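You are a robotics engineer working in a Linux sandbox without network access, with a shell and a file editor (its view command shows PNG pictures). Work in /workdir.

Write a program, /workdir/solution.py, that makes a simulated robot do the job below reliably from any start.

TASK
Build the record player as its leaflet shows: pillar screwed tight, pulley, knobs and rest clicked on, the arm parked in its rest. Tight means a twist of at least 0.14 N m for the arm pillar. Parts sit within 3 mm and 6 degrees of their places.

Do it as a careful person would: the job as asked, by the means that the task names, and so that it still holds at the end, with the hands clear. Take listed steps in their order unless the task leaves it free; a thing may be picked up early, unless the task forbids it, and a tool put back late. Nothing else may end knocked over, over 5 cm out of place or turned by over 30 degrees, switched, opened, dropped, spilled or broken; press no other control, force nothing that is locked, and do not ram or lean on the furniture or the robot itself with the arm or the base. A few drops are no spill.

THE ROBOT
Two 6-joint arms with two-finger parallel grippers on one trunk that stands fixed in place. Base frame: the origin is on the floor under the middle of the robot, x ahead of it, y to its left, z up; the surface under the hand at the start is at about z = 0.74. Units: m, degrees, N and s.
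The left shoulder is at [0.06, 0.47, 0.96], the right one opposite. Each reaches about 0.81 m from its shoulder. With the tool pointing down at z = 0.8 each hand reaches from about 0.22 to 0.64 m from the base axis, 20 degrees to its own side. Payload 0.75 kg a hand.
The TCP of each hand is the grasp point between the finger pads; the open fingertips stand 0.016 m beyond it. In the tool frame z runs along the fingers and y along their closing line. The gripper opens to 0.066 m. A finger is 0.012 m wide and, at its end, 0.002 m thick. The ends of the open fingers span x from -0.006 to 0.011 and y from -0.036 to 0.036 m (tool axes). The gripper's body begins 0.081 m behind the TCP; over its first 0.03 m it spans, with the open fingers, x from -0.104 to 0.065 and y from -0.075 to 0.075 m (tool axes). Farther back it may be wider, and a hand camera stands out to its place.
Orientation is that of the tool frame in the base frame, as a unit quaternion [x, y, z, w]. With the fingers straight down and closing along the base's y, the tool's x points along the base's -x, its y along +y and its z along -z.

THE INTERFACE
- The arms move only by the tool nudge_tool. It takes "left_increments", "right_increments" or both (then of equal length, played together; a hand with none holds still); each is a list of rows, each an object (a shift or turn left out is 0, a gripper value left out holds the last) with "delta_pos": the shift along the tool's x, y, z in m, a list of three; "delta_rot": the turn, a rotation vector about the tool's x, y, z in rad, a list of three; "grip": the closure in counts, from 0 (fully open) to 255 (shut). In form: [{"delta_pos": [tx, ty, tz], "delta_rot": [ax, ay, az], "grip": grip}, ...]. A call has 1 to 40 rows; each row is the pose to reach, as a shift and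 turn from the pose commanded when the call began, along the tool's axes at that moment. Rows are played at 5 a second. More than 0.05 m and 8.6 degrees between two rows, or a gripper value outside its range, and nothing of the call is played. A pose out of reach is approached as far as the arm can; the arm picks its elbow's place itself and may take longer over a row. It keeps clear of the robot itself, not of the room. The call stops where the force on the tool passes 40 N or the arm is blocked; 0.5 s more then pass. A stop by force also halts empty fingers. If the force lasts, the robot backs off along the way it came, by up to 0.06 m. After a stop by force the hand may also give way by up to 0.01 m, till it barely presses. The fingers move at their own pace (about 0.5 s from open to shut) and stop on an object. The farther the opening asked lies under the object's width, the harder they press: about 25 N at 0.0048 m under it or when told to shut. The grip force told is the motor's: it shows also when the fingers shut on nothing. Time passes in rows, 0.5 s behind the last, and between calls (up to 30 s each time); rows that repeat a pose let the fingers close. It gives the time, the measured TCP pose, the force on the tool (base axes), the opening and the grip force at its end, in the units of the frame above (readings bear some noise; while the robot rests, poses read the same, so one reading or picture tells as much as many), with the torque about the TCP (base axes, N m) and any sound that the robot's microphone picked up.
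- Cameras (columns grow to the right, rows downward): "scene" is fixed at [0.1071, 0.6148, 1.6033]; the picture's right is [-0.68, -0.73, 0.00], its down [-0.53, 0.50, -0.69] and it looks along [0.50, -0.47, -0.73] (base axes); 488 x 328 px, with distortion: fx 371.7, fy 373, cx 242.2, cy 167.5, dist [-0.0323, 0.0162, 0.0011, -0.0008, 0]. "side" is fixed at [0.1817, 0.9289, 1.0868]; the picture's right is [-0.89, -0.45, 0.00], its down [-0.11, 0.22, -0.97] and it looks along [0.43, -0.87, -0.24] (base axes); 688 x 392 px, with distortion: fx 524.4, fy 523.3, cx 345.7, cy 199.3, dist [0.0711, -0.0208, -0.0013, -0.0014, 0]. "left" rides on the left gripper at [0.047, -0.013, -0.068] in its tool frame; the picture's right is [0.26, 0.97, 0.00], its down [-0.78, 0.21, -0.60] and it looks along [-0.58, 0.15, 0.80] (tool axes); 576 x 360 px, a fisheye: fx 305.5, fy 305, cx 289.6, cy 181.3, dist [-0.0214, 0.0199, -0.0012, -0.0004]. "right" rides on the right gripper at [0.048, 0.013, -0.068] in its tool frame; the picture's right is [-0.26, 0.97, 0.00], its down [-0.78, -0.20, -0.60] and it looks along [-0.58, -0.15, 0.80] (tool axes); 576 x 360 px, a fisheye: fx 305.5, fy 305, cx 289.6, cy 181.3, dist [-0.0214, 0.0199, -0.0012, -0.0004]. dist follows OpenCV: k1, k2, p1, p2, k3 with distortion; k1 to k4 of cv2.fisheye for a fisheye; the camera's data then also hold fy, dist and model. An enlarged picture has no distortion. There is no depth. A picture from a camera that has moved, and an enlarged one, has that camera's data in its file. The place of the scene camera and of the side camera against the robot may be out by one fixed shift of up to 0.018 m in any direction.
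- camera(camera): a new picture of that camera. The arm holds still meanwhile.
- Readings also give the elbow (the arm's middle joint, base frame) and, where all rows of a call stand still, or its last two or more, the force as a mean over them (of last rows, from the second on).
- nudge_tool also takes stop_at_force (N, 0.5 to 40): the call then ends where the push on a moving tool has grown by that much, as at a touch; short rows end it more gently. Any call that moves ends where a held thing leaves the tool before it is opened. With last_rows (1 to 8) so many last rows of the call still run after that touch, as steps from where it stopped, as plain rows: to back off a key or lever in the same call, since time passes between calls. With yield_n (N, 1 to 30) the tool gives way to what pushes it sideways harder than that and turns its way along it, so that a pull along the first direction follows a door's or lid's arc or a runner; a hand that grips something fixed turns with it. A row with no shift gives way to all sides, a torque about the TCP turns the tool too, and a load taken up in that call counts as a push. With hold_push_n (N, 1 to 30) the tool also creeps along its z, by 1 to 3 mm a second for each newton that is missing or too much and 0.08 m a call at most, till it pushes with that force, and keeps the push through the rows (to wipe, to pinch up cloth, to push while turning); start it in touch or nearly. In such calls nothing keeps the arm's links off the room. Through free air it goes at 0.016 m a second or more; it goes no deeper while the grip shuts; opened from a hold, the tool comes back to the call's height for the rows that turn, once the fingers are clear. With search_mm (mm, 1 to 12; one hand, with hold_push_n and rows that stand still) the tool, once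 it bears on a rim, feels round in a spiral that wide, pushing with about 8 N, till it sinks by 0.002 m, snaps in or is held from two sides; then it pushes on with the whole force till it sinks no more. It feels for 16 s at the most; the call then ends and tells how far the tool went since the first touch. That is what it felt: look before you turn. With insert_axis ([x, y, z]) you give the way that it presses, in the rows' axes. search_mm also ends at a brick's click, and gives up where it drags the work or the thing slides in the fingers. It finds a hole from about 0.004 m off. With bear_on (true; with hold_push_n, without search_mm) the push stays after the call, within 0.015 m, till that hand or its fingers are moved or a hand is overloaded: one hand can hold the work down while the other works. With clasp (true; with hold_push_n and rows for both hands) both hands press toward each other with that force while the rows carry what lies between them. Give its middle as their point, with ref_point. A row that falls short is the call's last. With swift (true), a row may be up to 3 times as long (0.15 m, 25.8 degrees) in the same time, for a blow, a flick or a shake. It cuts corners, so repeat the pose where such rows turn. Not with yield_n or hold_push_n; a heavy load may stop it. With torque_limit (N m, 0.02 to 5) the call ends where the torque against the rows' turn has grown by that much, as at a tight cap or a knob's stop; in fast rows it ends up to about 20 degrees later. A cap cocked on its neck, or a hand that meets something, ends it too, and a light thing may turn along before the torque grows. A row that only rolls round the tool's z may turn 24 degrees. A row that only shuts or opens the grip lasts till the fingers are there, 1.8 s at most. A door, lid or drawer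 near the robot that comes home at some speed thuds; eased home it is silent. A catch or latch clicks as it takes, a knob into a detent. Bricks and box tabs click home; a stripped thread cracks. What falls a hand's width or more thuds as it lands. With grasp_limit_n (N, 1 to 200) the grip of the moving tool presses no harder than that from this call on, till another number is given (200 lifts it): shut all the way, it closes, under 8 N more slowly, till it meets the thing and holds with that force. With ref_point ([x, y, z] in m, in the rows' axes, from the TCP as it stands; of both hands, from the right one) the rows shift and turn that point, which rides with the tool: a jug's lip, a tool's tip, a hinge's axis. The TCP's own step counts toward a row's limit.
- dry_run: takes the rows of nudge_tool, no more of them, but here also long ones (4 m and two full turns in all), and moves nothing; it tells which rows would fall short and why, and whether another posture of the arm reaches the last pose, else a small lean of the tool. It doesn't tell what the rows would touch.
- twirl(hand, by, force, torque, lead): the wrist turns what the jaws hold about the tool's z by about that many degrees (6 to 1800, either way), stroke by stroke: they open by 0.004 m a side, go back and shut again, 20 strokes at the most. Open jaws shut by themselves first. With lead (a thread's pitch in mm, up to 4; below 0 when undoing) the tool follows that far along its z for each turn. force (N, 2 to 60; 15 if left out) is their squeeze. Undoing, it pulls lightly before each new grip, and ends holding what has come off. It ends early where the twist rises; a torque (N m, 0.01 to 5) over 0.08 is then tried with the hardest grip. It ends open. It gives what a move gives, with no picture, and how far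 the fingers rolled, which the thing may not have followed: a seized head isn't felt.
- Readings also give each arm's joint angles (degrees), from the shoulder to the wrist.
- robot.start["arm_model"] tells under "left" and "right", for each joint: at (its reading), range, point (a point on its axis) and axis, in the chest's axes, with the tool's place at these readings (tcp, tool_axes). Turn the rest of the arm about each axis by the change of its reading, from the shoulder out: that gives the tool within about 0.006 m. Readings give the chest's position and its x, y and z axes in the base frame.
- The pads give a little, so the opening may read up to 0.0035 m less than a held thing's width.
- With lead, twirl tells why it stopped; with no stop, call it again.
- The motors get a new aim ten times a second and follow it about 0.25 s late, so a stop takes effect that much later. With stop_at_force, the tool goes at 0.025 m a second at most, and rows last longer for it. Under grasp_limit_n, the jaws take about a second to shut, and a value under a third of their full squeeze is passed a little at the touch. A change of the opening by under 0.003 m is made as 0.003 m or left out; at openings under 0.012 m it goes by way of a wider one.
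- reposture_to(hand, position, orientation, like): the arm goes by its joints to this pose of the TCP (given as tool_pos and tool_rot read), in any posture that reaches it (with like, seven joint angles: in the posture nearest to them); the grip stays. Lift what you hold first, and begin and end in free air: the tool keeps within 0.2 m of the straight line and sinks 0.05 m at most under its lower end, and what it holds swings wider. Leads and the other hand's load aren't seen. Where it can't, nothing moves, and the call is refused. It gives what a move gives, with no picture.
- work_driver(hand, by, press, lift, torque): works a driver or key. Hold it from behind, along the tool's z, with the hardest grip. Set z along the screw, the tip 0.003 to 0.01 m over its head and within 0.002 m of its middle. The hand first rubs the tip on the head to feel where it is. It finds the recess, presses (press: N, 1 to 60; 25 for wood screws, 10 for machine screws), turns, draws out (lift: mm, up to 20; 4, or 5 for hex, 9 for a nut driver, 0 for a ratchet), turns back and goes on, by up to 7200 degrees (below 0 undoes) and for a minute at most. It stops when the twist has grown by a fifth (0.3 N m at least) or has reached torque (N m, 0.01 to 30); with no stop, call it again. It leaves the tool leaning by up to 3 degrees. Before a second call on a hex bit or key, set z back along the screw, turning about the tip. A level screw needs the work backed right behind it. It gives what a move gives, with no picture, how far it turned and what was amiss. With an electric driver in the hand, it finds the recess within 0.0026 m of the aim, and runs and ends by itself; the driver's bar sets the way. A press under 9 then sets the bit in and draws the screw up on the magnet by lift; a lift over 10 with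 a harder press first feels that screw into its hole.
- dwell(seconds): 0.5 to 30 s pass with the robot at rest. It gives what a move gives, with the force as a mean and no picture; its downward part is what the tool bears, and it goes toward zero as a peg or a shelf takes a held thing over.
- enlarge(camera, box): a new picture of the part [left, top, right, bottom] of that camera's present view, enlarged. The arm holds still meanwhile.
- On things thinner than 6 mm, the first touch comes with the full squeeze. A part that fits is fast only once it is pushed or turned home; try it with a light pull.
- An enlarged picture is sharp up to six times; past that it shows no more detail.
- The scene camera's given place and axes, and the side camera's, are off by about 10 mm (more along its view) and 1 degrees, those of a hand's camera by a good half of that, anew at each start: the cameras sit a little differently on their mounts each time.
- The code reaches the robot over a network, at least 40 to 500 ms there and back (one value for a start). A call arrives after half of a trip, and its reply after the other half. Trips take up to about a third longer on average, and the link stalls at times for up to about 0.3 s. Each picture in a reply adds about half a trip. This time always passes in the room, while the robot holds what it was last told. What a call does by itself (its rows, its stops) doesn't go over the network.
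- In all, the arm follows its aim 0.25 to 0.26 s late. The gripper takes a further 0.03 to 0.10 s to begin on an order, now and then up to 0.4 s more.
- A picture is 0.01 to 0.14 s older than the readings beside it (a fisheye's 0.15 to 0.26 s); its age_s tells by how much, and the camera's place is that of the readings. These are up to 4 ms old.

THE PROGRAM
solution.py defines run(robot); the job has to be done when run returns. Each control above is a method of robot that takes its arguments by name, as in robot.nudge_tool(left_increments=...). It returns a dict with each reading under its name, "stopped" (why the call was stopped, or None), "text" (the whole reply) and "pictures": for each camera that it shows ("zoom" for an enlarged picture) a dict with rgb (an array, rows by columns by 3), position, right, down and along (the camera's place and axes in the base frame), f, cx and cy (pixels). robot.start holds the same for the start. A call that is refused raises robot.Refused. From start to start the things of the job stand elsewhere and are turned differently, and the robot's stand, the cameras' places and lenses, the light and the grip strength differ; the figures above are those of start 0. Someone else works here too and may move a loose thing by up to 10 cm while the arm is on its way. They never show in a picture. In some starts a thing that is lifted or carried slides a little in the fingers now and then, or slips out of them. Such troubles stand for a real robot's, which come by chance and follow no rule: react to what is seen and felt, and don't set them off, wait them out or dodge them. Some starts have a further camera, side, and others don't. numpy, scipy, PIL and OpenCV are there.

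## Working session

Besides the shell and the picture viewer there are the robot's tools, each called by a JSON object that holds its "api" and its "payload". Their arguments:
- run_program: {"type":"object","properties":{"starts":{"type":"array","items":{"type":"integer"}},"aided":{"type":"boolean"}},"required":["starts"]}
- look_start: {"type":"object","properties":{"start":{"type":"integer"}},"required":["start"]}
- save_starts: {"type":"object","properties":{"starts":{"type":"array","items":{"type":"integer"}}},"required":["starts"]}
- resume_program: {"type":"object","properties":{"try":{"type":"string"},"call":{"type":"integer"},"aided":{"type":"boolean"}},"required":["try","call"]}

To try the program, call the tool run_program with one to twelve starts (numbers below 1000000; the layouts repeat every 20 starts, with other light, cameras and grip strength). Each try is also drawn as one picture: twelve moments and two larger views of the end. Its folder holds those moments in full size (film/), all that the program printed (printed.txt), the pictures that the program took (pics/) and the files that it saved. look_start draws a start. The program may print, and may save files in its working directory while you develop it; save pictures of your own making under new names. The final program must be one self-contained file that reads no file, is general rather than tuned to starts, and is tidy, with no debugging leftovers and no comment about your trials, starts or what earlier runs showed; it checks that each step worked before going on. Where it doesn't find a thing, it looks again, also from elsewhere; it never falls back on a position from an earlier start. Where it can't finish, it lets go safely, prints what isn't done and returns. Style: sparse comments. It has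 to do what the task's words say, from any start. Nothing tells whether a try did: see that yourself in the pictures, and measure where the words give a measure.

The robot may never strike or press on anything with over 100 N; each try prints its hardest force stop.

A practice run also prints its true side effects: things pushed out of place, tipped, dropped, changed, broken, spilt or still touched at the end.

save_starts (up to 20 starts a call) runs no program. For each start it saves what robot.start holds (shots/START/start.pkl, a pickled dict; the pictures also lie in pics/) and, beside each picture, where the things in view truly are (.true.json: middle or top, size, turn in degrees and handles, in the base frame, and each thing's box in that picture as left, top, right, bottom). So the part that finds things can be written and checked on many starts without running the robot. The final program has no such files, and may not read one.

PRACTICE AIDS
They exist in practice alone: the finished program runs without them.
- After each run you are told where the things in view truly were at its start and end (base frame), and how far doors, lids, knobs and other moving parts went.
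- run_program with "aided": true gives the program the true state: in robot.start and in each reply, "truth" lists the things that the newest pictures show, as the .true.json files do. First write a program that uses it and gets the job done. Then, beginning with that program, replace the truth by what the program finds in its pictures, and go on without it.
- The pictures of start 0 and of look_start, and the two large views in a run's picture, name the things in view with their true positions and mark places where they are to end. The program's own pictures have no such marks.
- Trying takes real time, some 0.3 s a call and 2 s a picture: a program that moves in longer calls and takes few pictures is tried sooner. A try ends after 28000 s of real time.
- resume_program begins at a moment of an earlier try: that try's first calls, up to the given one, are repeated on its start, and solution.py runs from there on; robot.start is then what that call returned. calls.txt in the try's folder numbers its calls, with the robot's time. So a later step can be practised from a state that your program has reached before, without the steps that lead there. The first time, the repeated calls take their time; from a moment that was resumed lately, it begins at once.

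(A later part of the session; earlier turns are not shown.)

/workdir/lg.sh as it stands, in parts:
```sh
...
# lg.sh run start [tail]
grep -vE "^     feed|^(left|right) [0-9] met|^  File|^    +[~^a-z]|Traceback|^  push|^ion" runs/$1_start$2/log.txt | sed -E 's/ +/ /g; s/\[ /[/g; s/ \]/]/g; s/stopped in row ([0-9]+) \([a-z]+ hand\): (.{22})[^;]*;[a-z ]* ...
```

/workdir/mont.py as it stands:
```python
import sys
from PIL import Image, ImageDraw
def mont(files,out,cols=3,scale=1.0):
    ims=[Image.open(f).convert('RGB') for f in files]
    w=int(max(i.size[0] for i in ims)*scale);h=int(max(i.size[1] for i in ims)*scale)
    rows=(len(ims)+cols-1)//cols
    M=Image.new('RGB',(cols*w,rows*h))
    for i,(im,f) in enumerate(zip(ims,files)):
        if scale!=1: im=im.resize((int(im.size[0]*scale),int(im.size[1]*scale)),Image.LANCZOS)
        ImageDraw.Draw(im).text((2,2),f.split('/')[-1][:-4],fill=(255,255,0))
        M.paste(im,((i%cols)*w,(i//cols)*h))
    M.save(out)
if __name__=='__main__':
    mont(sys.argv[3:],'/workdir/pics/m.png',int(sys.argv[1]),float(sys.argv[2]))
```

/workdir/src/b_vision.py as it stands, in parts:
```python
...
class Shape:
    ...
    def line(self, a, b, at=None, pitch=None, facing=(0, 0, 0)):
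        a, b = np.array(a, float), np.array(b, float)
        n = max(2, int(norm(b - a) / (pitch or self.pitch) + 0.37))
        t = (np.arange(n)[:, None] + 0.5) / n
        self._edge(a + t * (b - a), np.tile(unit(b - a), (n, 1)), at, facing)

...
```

View /workdir/pics/m.png

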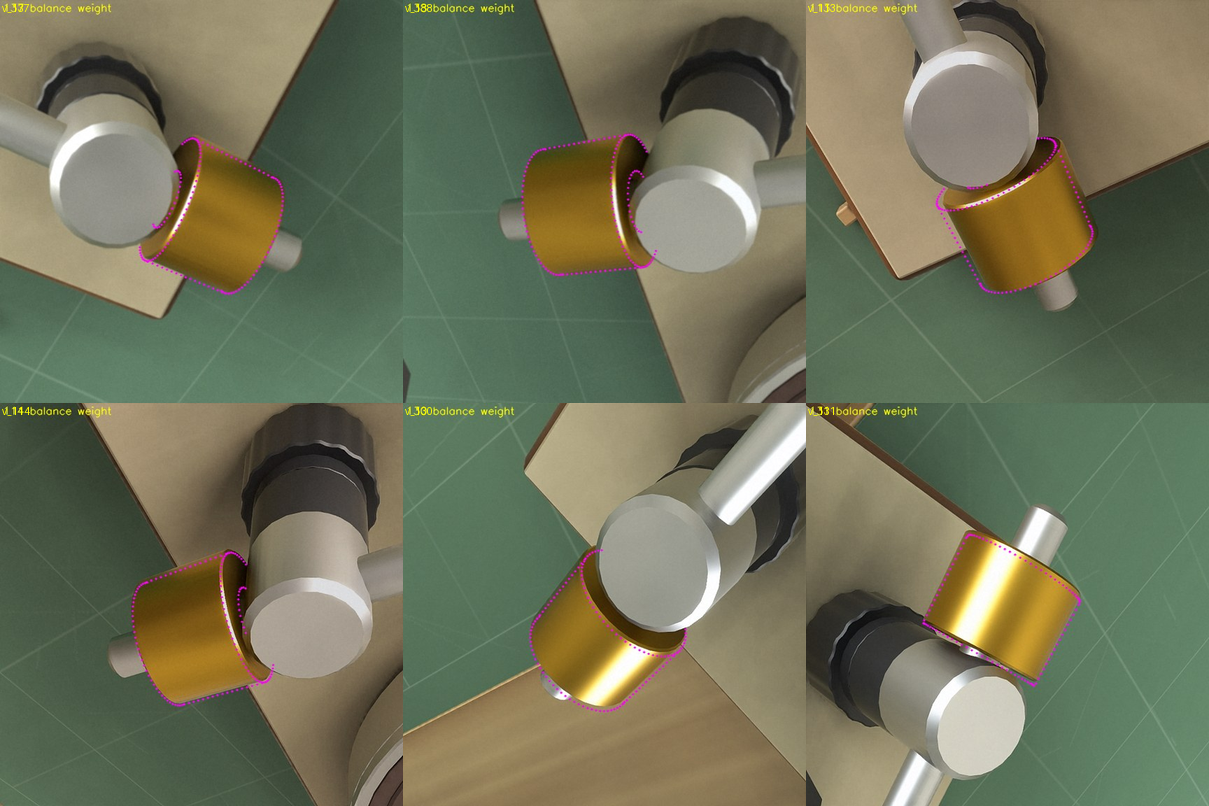

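View /workdir/pics/leaf_m.png

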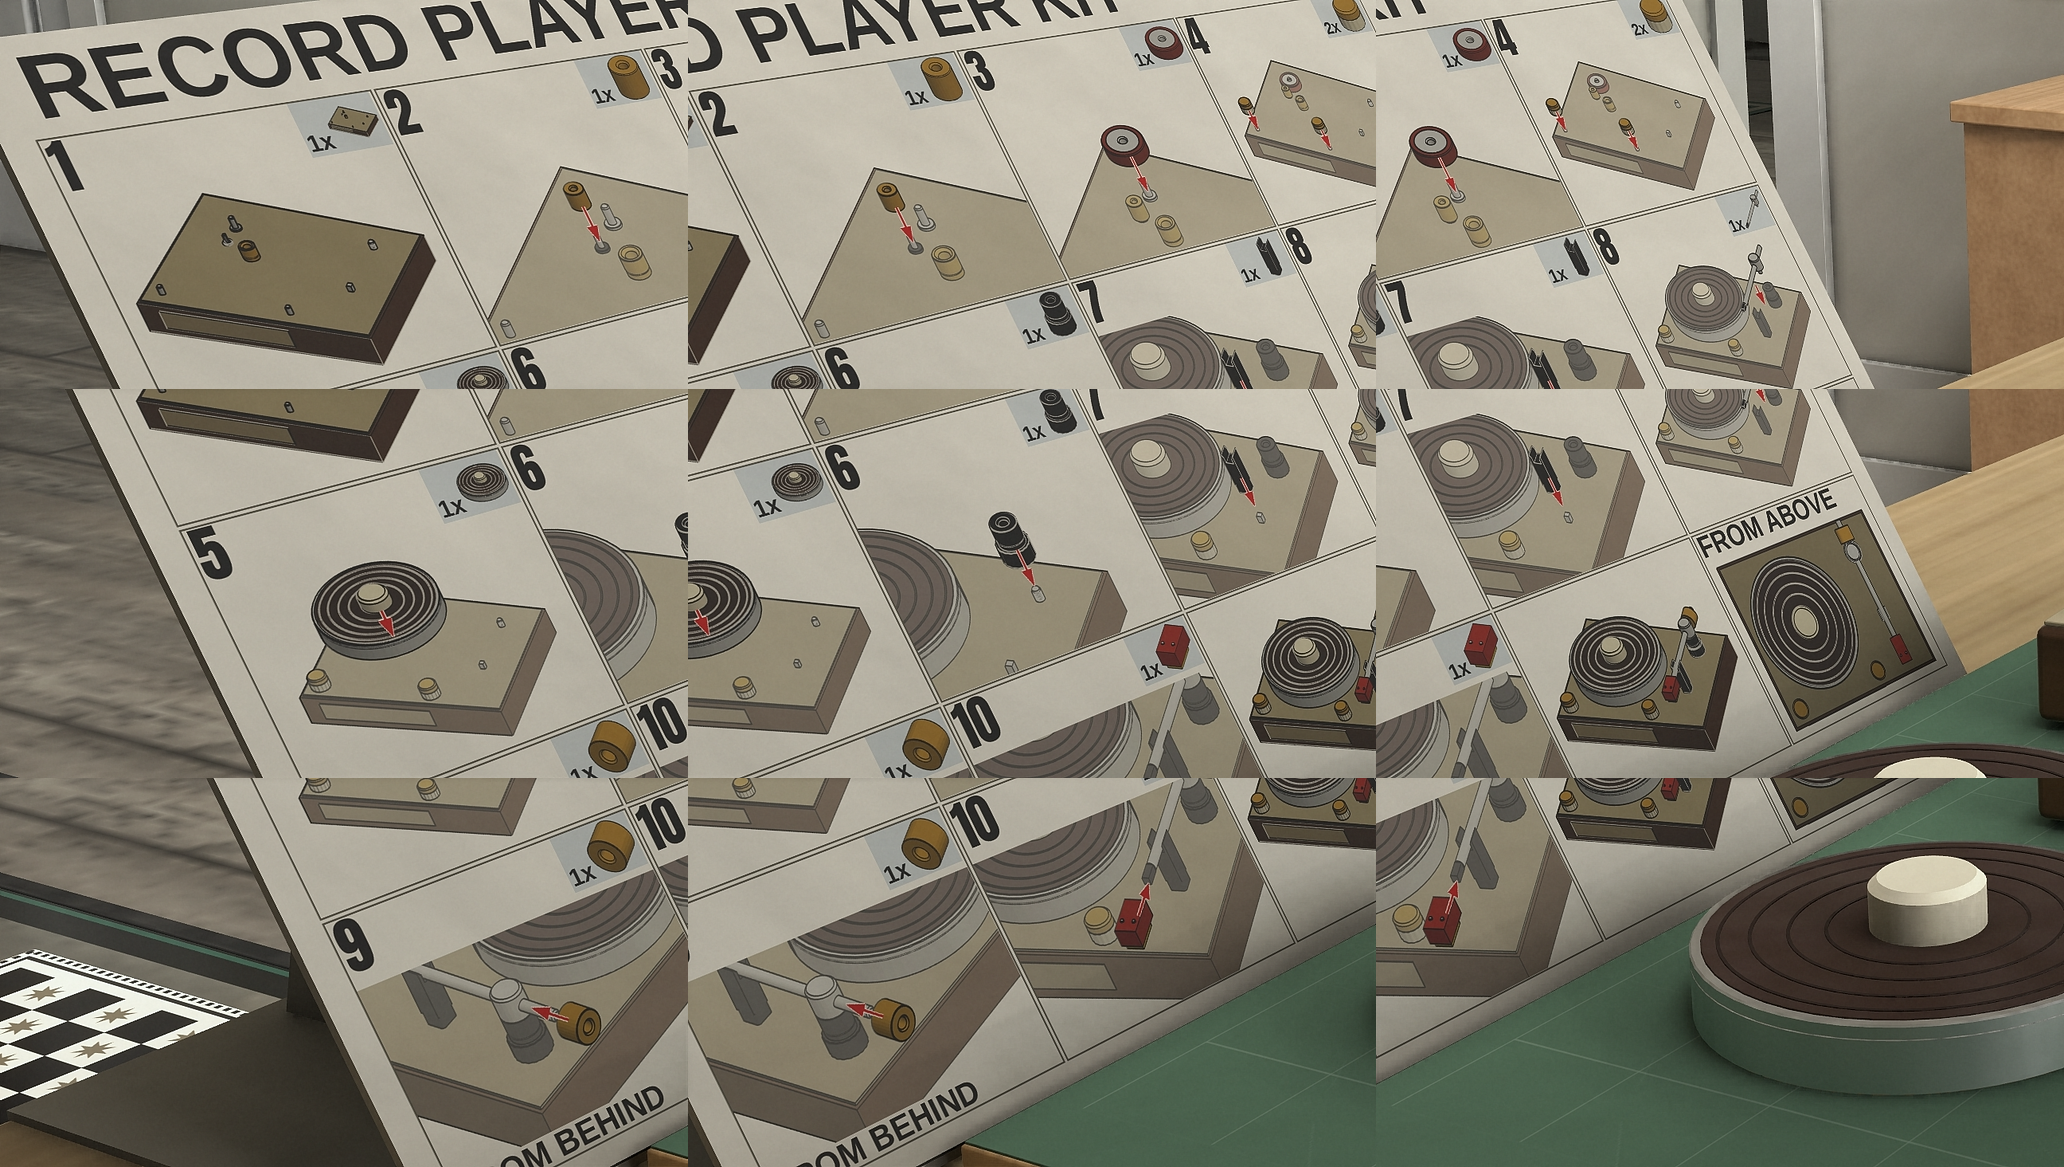

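```bash
cd /workdir; cat > dev/q1.py <<'E'
import cv2,numpy as np
im=cv2.imread('pics/leaf_m.png'); print(im.shape)
k=im.shape[1]/2064
src=np.float32([[1717,567],[1864,510],[1941,660],[1794,731]])*k
s=4
dst=np.float32([[-125,95],[125,95],[125,-95],[-125,-95]])*(s,-s)+(560,440)
H=cv2.getPerspectiveTransform(src,np.float32(dst))
o=cv2.warpPerspective(im,H,(1120,880),flags=cv2.INTER_CUBIC)
for y in (55,66,84,94.6,55-106.4,55-138.4):
    cv2.line(o,(int(560+s*96),int(440-s*y)),(int(560+s*110),int(440-s*y)),(255,0,255),1)
for p in ((-104.8,-75.8),(30.1,-75.8),(80.3,55),(-39.8,5)): cv2.circle(o,(int(560+s*p[0]),int(440-s*p[1])),3,(255,0,255),-1)
cv2.imwrite('pics/m.png',o)
E
python dev/q1.py
```

```text
(1167, 2064, 3)
```

View /workdir/pics/m.png

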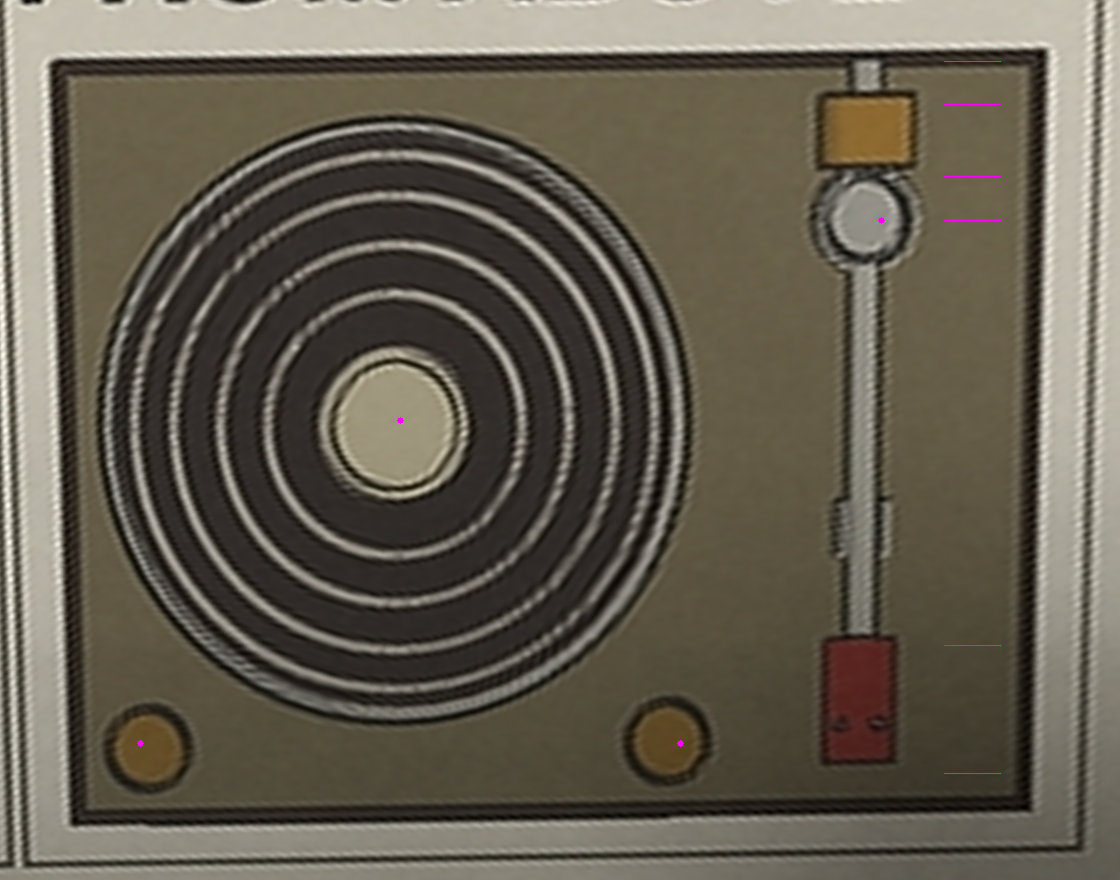

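```bash
cd /workdir; cat src/h_bench.py src/i_eyes.py
```

```text
GAP = 4 * MM
PINCH = TIP - 4 * MM * EZ
SLOPS = [(about(PINCH, turn(EZ, a) @ turn(EX, b)), np.hypot(a, b)) for a in (0, -15, 15, -30, 30, -42, 42) for b in (0, -12, 12, -22, 22)]
Move = collections.namedtuple("Move", "arm approach opening grasp width end final")


class Thing:
    """One part as it lies on the table or sits on the plinth."""

    def __init__(self, part, pose):
        self.part, self.pose = part, pose
        self.seat = None

    @property
    def middle(self):
        return apply(self.pose, self.part.middle)

    def put(self, pose):
        """Take a measured pose; a part that looks the same from both ends stays the way round it was."""
        reversed_ = self.part in REVERSIBLE and pose[:3, 2] @ (self.pose[:3, 2] + 0.5 * EZ) < 0
        self.pose = pose @ about(self.part.middle, UPSIDE_DOWN) if reversed_ else pose


class Bench:
    """What is known of the table, and how the arms can move a thing about on it."""

    def __init__(self, arms):
        self.arms, self.things = arms, []
        self.board = self.plinth = None

    def place_plinth(self, pose):
        self.plinth = pose
        for thing in self.things:
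            if thing.seat is not None:
                thing.pose = pose @ thing.seat

    def fitted(self, part):
        return [thing for thing in self.things if thing.part is part and thing.seat is not None]

    def loose(self):
        return [thing for thing in self.things if thing.seat is None]

    def missing(self):
        return [part for part in PARTS if sum(thing.part is part for thing in self.things) < len(part.seats)]

    def threaded(self, thing):
        """Whether a thing is the pillar, standing on its stud."""
        found = inv(self.plinth @ PILLAR.seats[0]) @ thing.pose
        return thing.part is PILLAR and norm(found[:2, 3]) < 3.5 * MM and found[2, 3] < 8.5 * MM and angle(found[:3, 2], EZ) < 12

    def host(self, part):
        """The pose of what a part goes onto."""
        return self.plinth if part.host is None else self.fitted(part.host)[0].pose

    def built(self, without=None):
        shape = Shape().add(PLINTH, np.eye(4))
        for thing in self.things:
            if thing.seat is not None and thing is not without:
                shape.add(thing.part.shape, thing.seat)
        return shape

    def placed(self, without=None):
        fixed = [(STAND, np.eye(4)), (BOARD, self.board), (LEAFLET, self.board), (PLINTH, self.plinth)]
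        return [(shape, pose) for shape, pose in fixed if pose is not None] + [(t.part.shape, t.pose) for t in self.things if t is not without]

    def relief(self, without=None):
        return Relief(self.placed(without))

    def grounded(self, thing, relief):
        """The thing's pose with the height set right, where it lies about on the ground as mapped."""
        gap = relief.clearance(thing.pose, thing.part.cloud)
        return shifted(thing.pose, -gap * EZ) if abs(gap) < 7 * MM and thing.seat is None else thing.pose

    def efforts(self, part, poses, relief, slop=np.eye(4), spread=0.0, run_up=(0, 0, 0)):
        """For each pose of a part, arm and grasp: the least cost over the part's spins, and that spin."""
        tools = (poses[:, None] @ part.spins)[:, :, None] @ (part.grasps @ slop)
        downward = (tools[..., 2, 2] < -0.3) & (np.abs(tools[..., 2, 1]) < 0.87)
        costs = np.full((len(self.arms),) + downward.shape, np.inf)
        for arm, cost in zip(self.arms, costs):
            P = tools[downward]
            cost[downward] = np.maximum(arm.strain(P), arm.strain(frame(None, run_up) @ P)) + 2 * (1 + P[:, 2, 2]) + 0.1 * (arm.joints(P)[0][:, 5] / 90) ** 2
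        for width in np.unique(part.widths):
            k = np.isfinite(costs).any(0) & (part.widths == width)
            costs[:, k] += relief.crowding(tools[k], width + 2 * GAP + spread)
        costs = costs.swapaxes(0, 1) + part.costs
        return costs.min(2), costs.argmin(2)

    def spots(self, part, relief):
        """Free, level places on the board or the table where the part could be put down."""
        points = (0.4, 0, 0) + grid(0.5, 0.015)
        points = points[(points[:, 0] > 0.29 + part.radius) & (points[:, 0] < 0.62)]
        points[:, 2] = relief.under(points)
        ring = points[:, None] + (part.radius + 0.012) * spins(12)[:, :3, 0]
        level = np.abs(relief.under(ring) - points[:, 2:]).max(1) < 1.5 * MM
        points = points[level & (relief.under(points, part.radius + 0.022) < points[:, 2] + 1.5 * MM) & (points[:, 2] < self.board[2, 3] + 3 * MM)]
        wanted = [(0.33, 0), (0.47, 0)] + [(x, side * y) for side in (1, -1) for x, y in ((0.45, 0.15), (0.4, 0.3), (0.52, 0.33))]
        return np.unique([points[norm(points[:, :2] - w, axis=1).argmin()] for w in wanted], axis=0) if len(points) else []

    def stages(self, part, relief, lays):
        """Poses in which a part can wait for another grasp, and what it costs to use each."""
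        found = []
        if part is TONE_ARM and self.fitted(PILLAR):
            for spun in spins(24):
                pose = self.plinth @ part.seats[0] @ spun
                if relief.clearance(pose, part.cloud[part.cloud[:, 1] < -0.02], 4 * MM) > 3 * MM:
                    found.append((pose, 1.5))
            lays = part.lays[:2]
        for spot, lay in itertools.product(self.spots(part, relief), lays):
            standing = abs(lay[2, 2]) > 0.99
            rolls = not standing and len(part.spins) > 2
            found += [(frame(spun[:3, :3], spot) @ lay, 1.5 + 2 * rolls + 0.7 * (spot[2] < TABLE + 0.004)) for spun in spins(24)[:24 // len(part.spins) if standing else 24]]
        return np.array([pose for pose, _ in found]).reshape(-1, 4, 4), np.array([cost for _, cost in found])

    def starts(self, thing, relief):
        """For each arm and grasp: the least cost of taking the thing where it lies, the tool's pose on it and the opening for that.
        Fingers that come askew turn the thing as they shut."""
        part, pose = thing.part, self.grounded(thing, relief)
        slops, askew = (np.array(x) for x in zip(*SLOPS))
        costs, spun = (np.concatenate(x) for x in zip(*[self.efforts(part, pose[None], relief, slop, 0.4 * MM * a) for slop, a in SLOPS]))
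        costs += (askew * (0.05 + part.radius))[:, None, None]
        k = costs.argmin(0)
        return costs.min(0), part.spins[np.take_along_axis(spun, k[None], 0)[0]] @ part.grasps @ slops[k], part.widths + 2 * GAP + 0.4 * MM * askew[k]

    def plan(self, thing, poses, run_up=(0, 0, 0)):
        """The next move that brings a thing nearer one of these poses, by way of other places and grasps where it has to."""
        part, relief, goals = thing.part, self.relief(thing), len(poses)
        start, approaches, openings = self.starts(thing, relief)
        togo, tolls = np.zeros(goals), np.zeros(0)
        costs, spun = self.efforts(part, poses, relief, run_up=run_up)
        lean = np.degrees(np.arccos(np.clip(-poses[:, None, 2, :3] @ part.grasps[:, :3, 2].T, -1, 1)))
        costs += (lean / (15 if part is PILLAR else 35)) ** 2
        for lays, enough in ((part.lays[:1], 1.5), (part.lays[1:], 5)):
            if (start + costs + togo[:, None, None]).min() > enough and np.isfinite(start.min()):
                stages, fees = self.stages(part, relief, lays)
                poses, togo, tolls = np.concatenate([poses, stages]), np.r_[togo, fees + np.inf], np.r_[tolls, fees]
                costs, spun = (np.concatenate(x) for x in zip((costs, spun), self.efforts(part, stages, relief)))
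                for _ in range(4):
                    togo[goals:] = (costs[goals:] + (costs + togo[:, None, None]).min(0)).min((1, 2), initial=np.inf) + tolls
        total = start + costs + togo[:, None, None]
        if not np.isfinite(total.min()):
            raise Stuck(thing)
        k, i, g = np.unravel_index(total.argmin(), total.shape)
        move = Move(self.arms[i], approaches[i, g], openings[i, g], part.grasps[g], part.widths[g], poses[k] @ part.spins[spun[k, i, g]], k < goals)
        L('plan',part.name,self.arms[i].side,'goal' if k<goals else 'stage %s z%.0f'%(poses[k][:3,3],angle(poses[k][:3,2],EZ)),'cost %.1f %.1f %.1f'%(start[i,g],costs[k,i,g],togo[k]),'w%.0f/%.0f'%(mm(part.widths[g]),mm(move.opening)),'tilt %.0f %.0f'%(angle((thing.pose@move.approach)[:3,2],-EZ),angle((move.end@move.grasp)[:3,2],-EZ))) #dbg
        return move
class Eyes(Bench):
    """Moving the hands about, and finding things with their cameras."""

    def __init__(self, robot):
        readings = dict(robot.start)
        super().__init__([Arm(robot, side, readings) for side in ("left", "right")])
        self.robot, self.active = robot, None

    def nearest_arm(self, point):
        return min(self.arms, key=lambda arm: norm(arm.shoulder - point))

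    def park(self, arm):
        self.go(arm, frame(turn(EZ, -20 * arm.sign) @ DOWN, (0.33, 0.42 * arm.sign, 1.0)))
        self.active = None

    def go(self, arm, pose, opening=None):
        """Travel to a pose over everything on the table, once the other arm is out of the way."""
        if self.active not in (None, arm):
            self.park(self.active)
        self.active = arm
        for _ in range(3):
            ensure(arm.follow(route(arm, pose, arm.cloud(), self.relief(arm.load), 0.865 if arm.load is None else 0.805), grip=opening))
            L('     feed go',dpose(pose,arm.pose),arm.sag) #dbg
            if max(np.divide(apart(arm.pose, pose), (0.02, 4))) < 1:
                return arm.tare()
            L('  resync',dpose(pose,arm.pose)) #dbg
            arm.command, arm.slack = arm.read(), np.zeros(6)
        raise Trouble("the arm does not get where it is sent")

    def overlook(self, arm, point, distance, yaw=0, tilt=15):
        """The tool pose nearest a wanted yaw and tilt from which a point shows at some distance, or None."""
        poses, tilts, yaws = viewpoints(arm, point, distance)
        cost = 3 * arm.strain(poses) + ((yaws - yaw) / 30) ** 2 + ((tilts - tilt) / 20) ** 2
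        cost[self.relief(arm.load).clearance(poses, arm.cloud(), 0.03) < 0.04] = np.inf
        return poses[cost.argmin()] if np.isfinite(cost.min()) else None

    def wide_view(self, arm, pose):
        self.go(arm, pose, None if arm.load else FULL_OPENING)
        view = arm.view(WIDE)
        if arm.green is None:
            arm.green = board_green([view])
            arm.seat_error = fit_fingers(arm, [view])[0]
            arm.place(view)
        return view

    def find_plinth(self, arm, degrees=90):
        """Look for the plinth as a whole, where it was and then elsewhere; gives the picture that shows it."""
        shape = self.built()
        for shift, yaw in itertools.product(((0, 0), (0, 0.15), (0, -0.15), (-0.12, 0), (0.12, 0)), (0, 60 * arm.sign)):
            guess = shifted(self.plinth, (*shift, 0))
            pose = self.overlook(arm, guess[:3, 3], 0.33, yaw)
            if pose is not None:
                view = self.wide_view(arm, pose)
                pose, met = fit_plinth(view, shape, guess, 0.15, degrees)
                L('find plinth met %.2f'%met,dpose(self.plinth,pose),show(view,[(shape,pose)],'find')) #dbg
                if met > 0.55:
                    self.place_plinth(pose)
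                    return view
        raise Trouble("the plinth is not to be found")

    def orient(self):
        """Find the board and the plinth, and calibrate both arms on the plinth; gives the pictures taken."""
        for arm in self.arms:
            self.park(arm)
        scene = View(self.robot.camera(camera="scene")["pictures"]["scene"])
        scene.green = board_green([scene])
        self.board = spot_board(scene)
        scene.block([(LEAFLET.solids[0], self.board, 0)])
        self.plinth = spot(scene, PLATE_SLAB, frame(None, (0.52, 0, PLATE)), 0.3, 90)
        sightings, seats, taken = [], {}, {}
        for arm in sorted(self.arms, key=lambda arm: norm(arm.shoulder - self.plinth[:3, 3])):
            views = taken[arm] = [self.find_plinth(arm)]
            seats[arm] = arm.seat_error
            sightings.append((arm, views[0], inv(views[0].pose) @ self.plinth))
            for yaw, tilt, distance in ((-60, 30, 0.27), (-120, 10, 0.3), (60, 30, 0.27), (120, 10, 0.3), (0, 0, 0.26)):
                self.plinth = solve_offsets(sightings, self.plinth, seats)
                pose = self.overlook(arm, self.plinth[:3, 3], distance, yaw, tilt)
                if pose is not None:
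                    views.append(self.wide_view(arm, pose))
                    pose, met = fit_plinth(views[-1], PLINTH, self.plinth, 0.06, 5)
                    L(arm.side,len(views),'met %.2f'%met,dpose(self.plinth,pose)) #dbg
                    if met > 0.58:
                        sightings.append((arm, views[-1], inv(views[-1].pose) @ pose))
            arm.green, seats[arm] = board_green(views), fit_fingers(arm, views)[0]
            self.plinth = solve_offsets(sightings, self.plinth, seats)
        views = [arm.place(view) for arm in taken for view in taken[arm]]
        self.board = fit_board(views, self.board, self.plinth)
        L('plinth',dpose(np.eye(4),self.plinth),'board',dpose(np.eye(4),self.board),[a.offsets.round(1) for a in self.arms]) #dbg
        return views

    def screen(self, view, without=None):
        """Let the known things in a picture hide what lies behind them."""
        reach = np.arange(0.03, 0.7, 0.01)
        axis, spread = view.pose[:3, 3] + np.outer(reach, view.pose[:3, 2]), norm(view.centre / view.focal)
        known = {id(solid) + pose.sum() for solid, pose, _ in view.blockers}
        view.block([(solid, pose, -0.8 * MM) for shape, pose in self.placed(without)[1:] for solid in shape.solids if solid.paint != "green"
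                    and id(solid) + pose.sum() not in known and (solid.gap(apply(inv(pose), axis)) < reach * spread + 0.005).any()])
        return view

    def survey(self, views=(), near=None):
        """Look over the table, from new places each time, until no part is missing."""
        relief, views = self.relief(), list(views)
        cells = (0.52, 0, 0) + grid(0.72, 0.02)
        cells[:, 2] = relief.under(cells)
        cells = cells[(np.abs(cells[:, 0] - 0.52) < 0.31) & (cells[:, 2] < PLATE + 0.01)] + 0.004 * EZ
        outside = norm(np.maximum(np.abs(apply(inv(self.board), cells)[:, :2]) - (0.45, 0.19), 0), axis=1)
        worth = np.exp(-(outside / 0.09) ** 2) if near is None else np.exp(-(norm(cells - near, axis=1) / 0.13) ** 2)
        options, seen = [], []
        for x, y, yaw in itertools.product((0.3, 0.42, 0.54, 0.66), np.arange(-0.55, 0.6, 0.1), (-45, 0, 45)):
            arm = self.nearest_arm((x, y, 0))
            poses, tilts, _ = viewpoints(arm, np.array((x, y, BOARD_TOP)), 0.34, yaws=(yaw,))
            cost = arm.strain(poses) + ((tilts - 15) / 25) ** 2 + np.where(relief.clearance(poses, OPEN_HAND, 0.03) > 0.04, 0, np.inf)
            if np.isfinite(cost.min()):
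                options.append((arm, poses[cost.argmin()]))
                seen.append(self.coverage(*options[-1], cells, relief))
        for view in views:
            worth *= 1 - 0.5 * self.coverage(view.arm, view.tool, cells, relief)
        worth += 0.004
        for count in (8, 5, 5) if near is None else (2, 3, 6, 6):
            batch = []
            for _ in range(count):
                k = (np.array(seen) @ worth).argmax()
                batch.append(options.pop(k))
                worth *= 1 - 0.7 * seen.pop(k)
            side = (self.active or self.arms[0]).sign
            views += [self.wide_view(*option) for option in sorted(batch, key=lambda o: (o[0].sign != side, o[1][1, 3] * -o[0].sign))]
            if not self.things:
                self.board = fit_board(views, self.board, self.plinth)
            self.recognise(views)
            if not self.missing():
                return

    @staticmethod
    def coverage(arm, tool, cells, relief):
        """How well each place on the ground shows from a tool pose."""
        eye, seen = (tool @ arm.mount)[:3, 3], arm.sees(apply(inv(tool), cells))
        seen[seen] = ~relief.hides(cells[seen], eye)
        return seen * np.clip((unit(eye - cells)[:, 2] - 0.45) / 0.35, 0, 1)

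    def patches(self, view, paint, relief):
        """The patches of a paint that lie on the ground in a picture, as (how well it shows, place, picture)."""
        maps = view.paints()
        count, labels, stats, centres = cv2.connectedComponentsWithStats(cv2.morphologyEx(np.uint8(maps[paint] > 127), cv2.MORPH_OPEN, np.ones((3, 3))))
        ground, found = maps["green"] // 2 + maps["wood"] // 2 + maps["cream"] // 2, []
        for (x, y, w, h, pixels), centre in zip(stats[1:], centres[1:]):
            eye, ray = view.pose[:3, 3], view.ray(centre)
            place = relief.meets(eye, ray, 0.009)
            pixel, box = norm(place - eye) / view.focal[0], np.s_[max(0, y - 8):y + h + 8, max(0, x - 8):x + w + 8]
            area, around = pixels * pixel ** 2, 2 * ground[box].sum() / max(1, maps["open"][box].sum() - 255 * pixels)
            if ray[2] < -0.5 and abs(place[0] - 0.52) < 0.33 and abs(place[1]) < 0.75 and place[2] < PLATE + 0.03 and around > 0.3:
                if 3e-3 < area < 0.03 if paint == "brown" else 4e-5 < area < 3e-3:
                    found.append((area / pixel * -ray[2], place, view))
        return found

    def recognise(self, views):
        """Add the missing parts that show in these pictures."""
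        for paint in ("brown", "red", "brass", "black", "pale"):
            parts, fits = [part for part in self.missing() if part.paint == paint], []
            if not parts:
                continue
            relief, reach = self.relief(), max(0.016, 0.7 * max(part.radius for part in parts))
            patches = sorted((patch for view in views for patch in self.patches(self.screen(view), paint, relief)), key=lambda patch: -patch[0])
            for _ in range(len(parts) + 6):
                if patches:
                    place = patches[0][1]
                    best = list(dict.fromkeys(view for _, other, view in patches if norm((other - place)[:2]) < reach))[:2]
                    patches = [patch for patch in patches if norm((patch[1] - place)[:2]) >= reach]
                    fits += [(part, *identify(best, part, place, reach, 3), best) for part in parts]
            L(paint,[(p.name[-4:],round(s,2),len(b)) for p,_,s,b in sorted(fits,key=lambda f:-f[2]) if s>0.4]) #dbg
            for part, pose, score, best in sorted(fits, key=lambda fit: -fit[2]):
                thing = Thing(part, frame(turn(EY, 45)))
                thing.put(pose)
                if score > 0.58 and part in self.missing() and all(norm(t.middle - thing.middle) > 0.012 for t in self.things):
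                    self.things.append(thing)
                    L(' found',part.name,mm(thing.middle),'tilt %.0f'%angle(thing.pose[:3,2],EZ),'%.2f'%score,show(best[0],[(part.shape,pose)],part.name)) #dbg

    def standpoints(self, arm, thing):
        """Two poses that show a thing closely from well apart."""
        relief, point = self.relief(thing), thing.middle
        poses, _, yaw = (np.concatenate(x) for x in zip(*[viewpoints(arm, point, d + 1.3 * thing.part.radius) for d in (0.125, 0.2)]))
        eyes = (poses @ arm.mount)[:, :3, 3]
        rays = unit(eyes - point)
        cost = arm.strain(poses) + 20 * (rays[:, 2] - 0.85) ** 2 + (yaw / 150) ** 2 + 3 * relief.hides(point, eyes) + 25 * norm(eyes - point, axis=1)
        cost[relief.clearance(poses, OPEN_HAND, 0.02) < 0.022] = np.inf
        pairs = cost[:, None] + cost + 12 * np.maximum(0, rays @ rays.T - 0.72) + ((yaw[:, None] - yaw) / 200) ** 2
        if not np.isfinite(pairs.min()):
            raise Trouble(f"the {thing.part.name} is out of reach")
        return sorted(poses[list(np.unravel_index(pairs.argmin(), pairs.shape))], key=lambda pose: apart(pose, arm.pose)[1])

    def locate(self, arm, thing, wide=None):
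        """Measure a thing's pose from two sides."""
        part, views = thing.part, []
        for pose in self.standpoints(arm, thing):
            self.go(arm, pose, FULL_OPENING)
            views.append(self.screen(arm.zoom(thing.middle, part.radius + 0.02), thing))
            if wide is not None:
                wide.append(arm.view(WIDE))
        fits = [identify(views, part, np.r_[thing.middle[:2], lowest(thing.pose, part.cloud)], 0.02),
                likeness(views, part, track(views, part.shape, thing.pose, part.middle, 0.01, 8)[0])]
        pose, score = polish(views, part, *max(fits, key=lambda fit: fit[1]))
        L('locate',part.name,'%.2f'%score,dpose(thing.pose,pose),[show(v,[(part.shape,pose)],part.name) for v in views]) #dbg
        if score < (0.52 if norm(apply(pose, part.middle) - thing.middle) < 6 * MM and part.turned(pose, thing.pose) < 15 else 0.63):
            raise Lost(thing)
        thing.put(pose)
```

```bash
cd /workdir; for s in 60 63 65 70; do echo "=== $s"; grep -E "^== CK (STEP|surv)|TROUBLE|^PULL|^drawn|^moved|^SEAT|^lifted" runs/022_start$s/log.txt | sed -E 's/ +/ /g; s/\[ /[/g; s/ \]/]/g' | awk '/STEP 7/{print; exit} {print}' | cut -c1-150; done
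```

```text
=== 60
== CK surveyed call 45 t 110 cpu 56
PULL 0 gain 34.5 [30.1 -75.8 0.] left [-113.6 51.9] 19 deg [] 
drawn None asked [-67.7 18.1 -0.] got [-66.5 22.6 -1.1] skew 6 tilt 15 F [9.4 -3.7 -3.7] w 0.0057 56
moved [44.9 -34.3 0.2] [0. -0. 15.8]
PULL 0 gain 13.1 [-39.8 5. 1.] left [-148.6 -4.6] 7 deg [] 
drawn None asked [-69.9 -0.8 0.4] got [-58.3 19.2 -1.6] skew 7 tilt 30 F [9.7 4.8 -3.4] w 0.0159 73
moved [51.7 -25.4 0.1] [-0. -0. 10.1]
== CK STEP 0 pulley call 119 t 259 cpu 62
SEAT idler wheel [-70.8 45.4 4.7] [0.2 -1.2 0.7] 0.2 deg
== CK STEP 1 idler wheel call 166 t 337 cpu 67
== CK STEP 2 knob call 208 t 403 cpu 71
== CK STEP 3 knob call 252 t 467 cpu 74
SEAT platter [-39.8 5.1 2.6] [0. 0.1 -0.4] 0.2 deg
== CK STEP 4 platter call 304 t 546 cpu 81
PULL 5 gain 9.0 [-39.8 5. 26.] left [-11.7 -35.5] -5 deg [] 
drawn None asked [-10.5 -37.8 -1.2] got [3. -21.4 -0.6] skew 1 tilt 16 F [-0.8 15.8 0.9] w 0.0373 316
moved [9.1 16.8 0.6] [0.1 0. -3.2]
PULL 5 gain 3.1 [-39.8 5. 26.] left [-10.5 -16.] -2 deg [] 
drawn None asked [-9.9 -16.8 0.2] got [0.3 -0.9 -0.3] skew 1 tilt 16 F [-2.6 17.5 1.] w 0.0375 333
moved [-0. -0.1 -0.] [0. -0. 0.]
!! TROUBLE pillar the plinth does not follow call 338 l.py", line 141, in bring_near
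SEAT pillar [79.8 54.5 -0.9] [-0.5 -0.5 -0.9] 0.4 deg
== CK STEP 5 pillar call 430 t 794 cpu 91
== CK STEP 6 arm rest call 511 t 947 cpu 100
SEAT tone arm [79.4 55.3 30.9] [-0.9 0.3 -1.1] 1.2 deg
== CK STEP 7 tone arm call 562 t 1026 cpu 113
=== 63
== CK surveyed call 45 t 103 cpu 53
PULL 0 gain 9.4 [30.1 -75.8 0.] right [-88.3 -45.8] 3 deg ['knob'] 
PULL 0 gain 13.4 [30.1 -75.8 0.] right [-88.3 -45.8] 3 deg [] 
drawn None asked [-61.4 -34.3 1.] got [-59.3 -40.4 0.4] skew 1 tilt 1 F [11.4 7.1 -4.8] w 0.0056 87
moved [31.5 -63.6 0.4] [0.1 0. 6.4]
PULL 0 gain 2.2 [-39.8 5. 1.] left [-19. -21.3] 3 deg [] 
drawn None asked [-20.3 -22.9 0.9] got [-3.5 -7.8 -0.9] skew 5 tilt 23 F [1.7 15.6 1.5] w 0.0166 105
moved [6. -5.7 0.] [0.1 0.1 0.7]
== CK STEP 0 pulley call 153 t 316 cpu 61
SEAT idler wheel [-72. 45.9 4.6] [-1. -0.7 0.6] 0.1 deg
== CK STEP 1 idler wheel call 199 t 386 cpu 67
== CK STEP 2 knob call 244 t 458 cpu 71
!! TROUBLE knob the knob is no longer there call 248 _eyes.py", line 203, in locate
== CK STEP 3 knob call 299 t 550 cpu 78
SEAT platter [-40. 4.9 2.1] [-0.2 -0.1 -0.9] 0.1 deg
== CK STEP 4 platter call 345 t 616 cpu 84
!! TROUBLE pillar the pillar is no longer there call 349 _eyes.py", line 203, in locate
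SEAT pillar [79.4 55.9 -0.5] [-0.9 0.9 -0.5] 0.6 deg
== CK STEP 5 pillar call 460 t 870 cpu 101
!! TROUBLE arm rest the arm rest is no longer there call 465 _eyes.py", line 203, in locate
!! TROUBLE arm rest the arm rest is no longer there call 475 _eyes.py", line 203, in locate
!! TROUBLE arm rest the arm rest is no longer there call 485 _eyes.py", line 203, in locate
!! TROUBLE arm rest the arm rest is no longer there call 495 _eyes.py", line 203, in locate
== CK STEP 6 arm rest call 610 t 1179 cpu 143
SEAT tone arm [79.1 55.8 31.1] [-1.2 0.8 -0.9] 0.5 deg
== CK STEP 7 tone arm call 658 t 1247 cpu 156
=== 65
== CK surveyed call 45 t 102 cpu 45
PULL 0 gain 17.2 [-39.8 5. 1.] left [-154.7 -40.9] 1 deg [] 
drawn None asked [-67.1 -19.7 -0.1] got [-53. -4.3 -3.2] skew 5 tilt 23 F [10.8 2.5 -5.2] w 0.0171 57
moved [-64.4 7.9 -1.4] [-0.7 -1.7 -3.7]
PULL 0 gain 7.3 [-39.8 5. 1.] left [-89.8 -1.4] -2 deg [] 
drawn None asked [-70. -0.3 -0.3] got [-67.4 6.4 -3.5] skew 2 tilt 8 F [9. -1.5 -3.8] w 0.0162 74
moved [-69.3 24.2 -0.4] [0.3 -1.3 0.6]
== CK STEP 0 pulley call 124 t 240 cpu 50
SEAT idler wheel [-71.8 46.9 4.7] [-0.8 0.3 0.7] 0.1 deg
== CK STEP 1 idler wheel call 171 t 307 cpu 56
== CK STEP 2 knob call 215 t 372 cpu 59
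SEAT knob [30.7 -75.9 2.3] [0.6 -0.1 1.4] 0.3 deg
!! TROUBLE knob the knob is not home call 270 rc/k_fit.py", line 190, in fit
== CK STEP 3 knob call 318 t 525 cpu 69
SEAT platter [-39.9 5.1 2.4] [-0.1 0.1 -0.6] 0.1 deg
== CK STEP 4 platter call 366 t 597 cpu 75
SEAT pillar [80.9 54.7 -0.6] [0.6 -0.3 -0.6] 0.2 deg
== CK STEP 5 pillar call 487 t 838 cpu 87
== CK STEP 6 arm rest call 562 t 966 cpu 99
SEAT tone arm [80.8 54.4 31.5] [0.5 -0.6 -0.5] 0.5 deg
== CK STEP 7 tone arm call 647 t 1095 cpu 120
=== 70
== CK surveyed call 45 t 105 cpu 59
PULL 0 gain 7.0 [-71. 46.6 2.] left [-38.7 -44.7] 3 deg [] 
drawn None asked [-40.5 -43.3 1.1] got [-20.9 -20. -0.6] skew 1 tilt 16 F [10.3 6.3 -4.2] w 0.0058 57
moved [29.1 -26.4 0.] [0.2 0. 2.3]
== CK STEP 0 pulley call 128 t 254 cpu 64
SEAT idler wheel [-71.3 45.9 4.9] [-0.3 -0.7 0.9] 0.1 deg
== CK STEP 1 idler wheel call 178 t 323 cpu 69
== CK STEP 2 knob call 222 t 377 cpu 73
== CK STEP 3 knob call 266 t 439 cpu 77
SEAT platter [-39.5 5.3 2.7] [0.3 0.3 -0.3] 0.2 deg
== CK STEP 4 platter call 315 t 501 cpu 83
PULL 5 gain 8.8 [80.3 55. 0.] right [-33.2 -3.3] -11 deg [] 
drawn None asked [-47.7 -11.4 2.3] got [-43.7 -22.5 -0.3] skew 3 tilt 15 F [11.4 1.5 -3.7] w 0.0072 329
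moved [10.6 -28. 1.2] [-0.2 0.3 -12.3]
SEAT pillar [79.9 56.2 -1.3] [-0.4 1.2 -1.3] 0.3 deg
== CK STEP 5 pillar call 429 t 724 cpu 94
== CK STEP 6 arm rest call 551 t 907 cpu 104
SEAT tone arm [80.1 56.4 30.2] [-0.2 1.4 -1.8] 0.3 deg
== CK STEP 7 tone arm call 600 t 970 cpu 119
```

```bash
cd /workdir; f() { sed -E 's/ +/ /g; s/\[ /[/g; s/ \]/]/g' | cut -c1-150; }; awk '/CK STEP 5 pillar/{p=1} /CK STEP 6/{p=0} p' runs/022_start63/log.txt | grep -E "locate|found|^black|plan|pregrasp" | f; echo; awk '/CK STEP 2 knob/{p=1} /CK STEP 3/{p=0} p' runs/022_start65/log.txt | grep -E "push|fed|stirred|plan|aim" | f
```

```text
locate arm rest 0.57 [74. -16.4 -1.9] [-89.4 8.5 2.3] [86, 87]
!! TROUBLE arm rest the arm rest is no longer there call 465 _eyes.py", line 203, in locate
black [('rest', np.float32(0.65), 1), ('rest', np.float32(0.65), 1), ('rest', np.float32(0.64), 1), ('rest', np.float32(0.5), 1)]
 found arm rest [366.9 566.6 747.3] tilt 95 0.65 89
locate arm rest 0.56 [69.5 -15.4 -2.8] [0.1 0.3 39.2] [90, 91]
!! TROUBLE arm rest the arm rest is no longer there call 475 _eyes.py", line 203, in locate
black [('rest', np.float32(0.67), 1), ('rest', np.float32(0.65), 1), ('rest', np.float32(0.64), 1), ('rest', np.float32(0.46), 1), ('rest', np.float32
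 found arm rest [390.4 566. 749.7] tilt 88 0.67 93
locate arm rest 0.57 [-16. -76.3 35.1] [127.9 -124.8 1.8] [94, 95]
!! TROUBLE arm rest the arm rest is no longer there call 485 _eyes.py", line 203, in locate
black [('rest', np.float32(0.67), 1), ('rest', np.float32(0.65), 1), ('rest', np.float32(0.65), 1), ('rest', np.float32(0.46), 1), ('rest', np.float32
 found arm rest [386.8 564.3 752.4] tilt 84 0.67 97
locate arm rest 0.56 [-14. -67. -16.2] [8.4 7.4 -88.5] [98, 99]
!! TROUBLE arm rest the arm rest is no longer there call 495 _eyes.py", line 203, in locate
 found pickup head [693.5 -159.3 756.7] tilt 1 0.81 101
 found balance weight [593.1 -396.8 754.8] tilt 91 0.73 102
black [('rest', np.float32(0.74), 2), ('rest', np.float32(0.68), 1), ('rest', np.float32(0.42), 1)]
 found arm rest [578.2 -257.2 752.7] tilt 89 0.74 103
 found tone arm [456.7 -368.4 755.3] tilt 9 0.79 104
locate arm rest 0.78 [-0.2 0.8 0.4] [0.3 -0. 1.9] [105, 106]
plan arm rest right stage [0.505 -0.315 0.749] z0 cost 1.5 1.9 1.5 w14/22 tilt 29 60
pregrasp met 0.90 [0.1 -1. 1.1] [-0.4 -0. -2.2] 107
locate arm rest 0.64 [-1.4 0.1 0.2] [0.9 1.2 -177.9] [110, 111]
plan arm rest right goal cost 0.0 0.0 0.0 w14/22 tilt 0 0
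pregrasp met 0.63 [0. 0.2 -0.4] [0.5 -0.1 -1.1] 112

plan knob left goal cost 0.2 0.6 0.0 w22/30 tilt 23 23
aim met 0.81 [0.1 -0.2 0.] [0.1 -0.3 -0.] [-0. -0. -0.] [49, 50]
 fed left 9.4 side [-0.6 0.6 -0.] ang 0.6 F [-2.9 2.6 5.4] T [0.13 0.18 0.02] w 0.0209 heard: snap 246
 stirred left 5.8 side [0.9 -0.7 0.] ang 0.3 F [-2.4 2.5 0.7] T [-0.09 -0.1 0.] w 0.0209 heard: snap 247
 push 2 left 4.6 side [0.4 -0.3 0.] ang 0.2 F [0.3 -0.2 1.1] T [0.07 0.06 -0.02] w 0.0209 248
 push 2 left 2.4 side [0.5 -0.4 0.] ang 0.2 F [-0.2 1.2 1.2] T [0.07 0.06 -0.02] w 0.0209 249
 push 2 left 2.2 side [0.3 -0.2 0.] ang 0.2 F [0.3 0.6 1.1] T [0.1 0.01 0.] w 0.0209 250
 push 4 left 1.8 side [0.2 -0.1 0.] ang 0.2 F [-0.2 -0.2 6.5] T [0.07 0.06 0.02] w 0.0209 251
 push 6 left 1.7 side [0.1 -0.1 0.] ang 0.3 F [0.1 -0.9 9.] T [0.06 0.05 -0.01] w 0.0209 252
 push 9 left 1.8 side [0.3 -0.6 0.] ang 0.1 F [-1.6 2.5 9.2] T [-0.14 -0.09 0.01] w 0.0209 253
 push 13 left 1.6 side [0.1 -0.6 -0.] ang 0.1 F [-1.2 0. 14.2] T [0. 0.03 0.01] w 0.0209 254
 push 17 left 1.5 side [-0.1 -0.6 -0.] ang 0.5 F [-0.4 -0.9 16.6] T [-0.05 0.01 0.04] w 0.0209 255
 push 21 left 1.1 side [0.3 -0.9 0.] ang 0.3 F [2.4 -4.6 20.6] T [0.01 -0.03 0.02] w 0.0209 256
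 push 25 left -0.0 side [0.4 -1.2 0.] ang 0.3 F [1.3 -3. 19.2] T [-0.18 -0.16 -0.01] w 0.0209 257
 push 25 left -0.1 side [0.4 -1.3 0.] ang 0.3 F [0.3 -3. 19.2] T [-0.12 -0.14 -0.03] w 0.0209 258
 push 29 left -3.5 side [1.1 -2.6 0.] ang 0.5 F [1.5 -3.8 21.5] T [-0.22 -0.04 -0.03] w 0.0206 259
 push 29 left -3.5 side [1.1 -2.6 0.] ang 0.7 F [-1. -1.8 24.] T [-0.18 0.02 -0.03] w 0.0206 260
 push 33 left -3.5 side [1. -2.6 0.] ang 0.7 F [-2.5 0.8 27.1] T [-0.21 -0.02 0.03] w 0.0206 261
plan knob right goal cost 0.0 0.1 0.0 w22/30 tilt 10 10
aim met 0.79 [0.1 0. -0.4] [0.1 -0. -0.3] [0. -0. -0.] [61, 62]
 fed left 2.3 side [0.1 0.3 0.] ang 0.3 F [-0.7 -1.7 1.2] T [0.05 0.02 0.02] w 0.0203 307
 push 2 left 1.7 side [-0.4 0. -0.] ang 0.3 F [-0.9 -2. 4.] T [-0.16 0.05 0.01] w 0.0203 308
 push 4 left 1.5 side [-0.7 -0.1 -0.] ang 0.4 F [-1.5 -2.3 11.2] T [-0.14 0.14 -0.02] w 0.0203 309
 push 6 left 1.5 side [-0.7 -0.2 -0.] ang 0.4 F [-0.1 0. 12.9] T [-0.12 0.13 0.05] w 0.0203 310
 push 9 left 1.5 side [-0.8 -0.2 -0.] ang 0.4 F [-0.3 -0.7 14.7] T [-0.16 0.08 0.01] w 0.0203 311
 push 13 left 1.4 side [-0.9 -0.1 -0.] ang 0.3 F [-4.3 -3.5 16.3] T [0. -0.03 -0.03] w 0.0203 312
 push 17 left 1.4 side [-0.8 -0.1 -0.] ang 0.3 F [0.2 0.1 19.4] T [-0.1 -0.02 0.] w 0.0203 313
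 push 21 left 0.8 side [-0.9 -0.2 -0.] ang 0.4 F [-0.3 -0.1 22.3] T [-0.07 0.07 0.03] w 0.0203 314
 push 25 left -0.7 side [-0.7 0.2 -0.] ang 0.4 F [1.3 1.9 21.7] T [-0.12 0.06 -0.01] w 0.0203 heard: snap 315
```

```bash
cd /workdir; python mont.py 4 0.5 runs/022_start63/v_089.jpg runs/022_start63/v_090.jpg runs/022_start63/v_093.jpg runs/022_start63/v_103.jpg; for f in runs/02[12]_start*/log.txt; do awk -v f=$f '/^plan /{p=$2" "$3; t=$(NF)} /^  push/{if ($0 ~ /snap/) printf "%s t%s F%s; ", p, t, $2} END{print ""}' $f; done
```

```text
pulley left t9 F13; knob left t2 F17; knob left t2 F21; 
pulley left t15 F21; knob left t0 F17; knob right t0 F21; 
pulley left t1 F17; knob left t1 F21; knob left t37 F6; 

pulley left t22 F17; knob left t1 F17; knob left t23 F21; arm rest t1 F13; 

pulley left t15 F9; knob left t0 F13; knob left t0 F17; arm rest t15 F13; 
pulley left t15 F21; knob left t0 F17; knob left t30 F21; arm rest t0 F21; 
pulley left t3 F13; knob left t16 F17; knob right t10 F25; arm rest t26 F21; 
pulley left t38 F13; knob left t0 F13; knob left t15 F17; arm rest t1 F17; 
```

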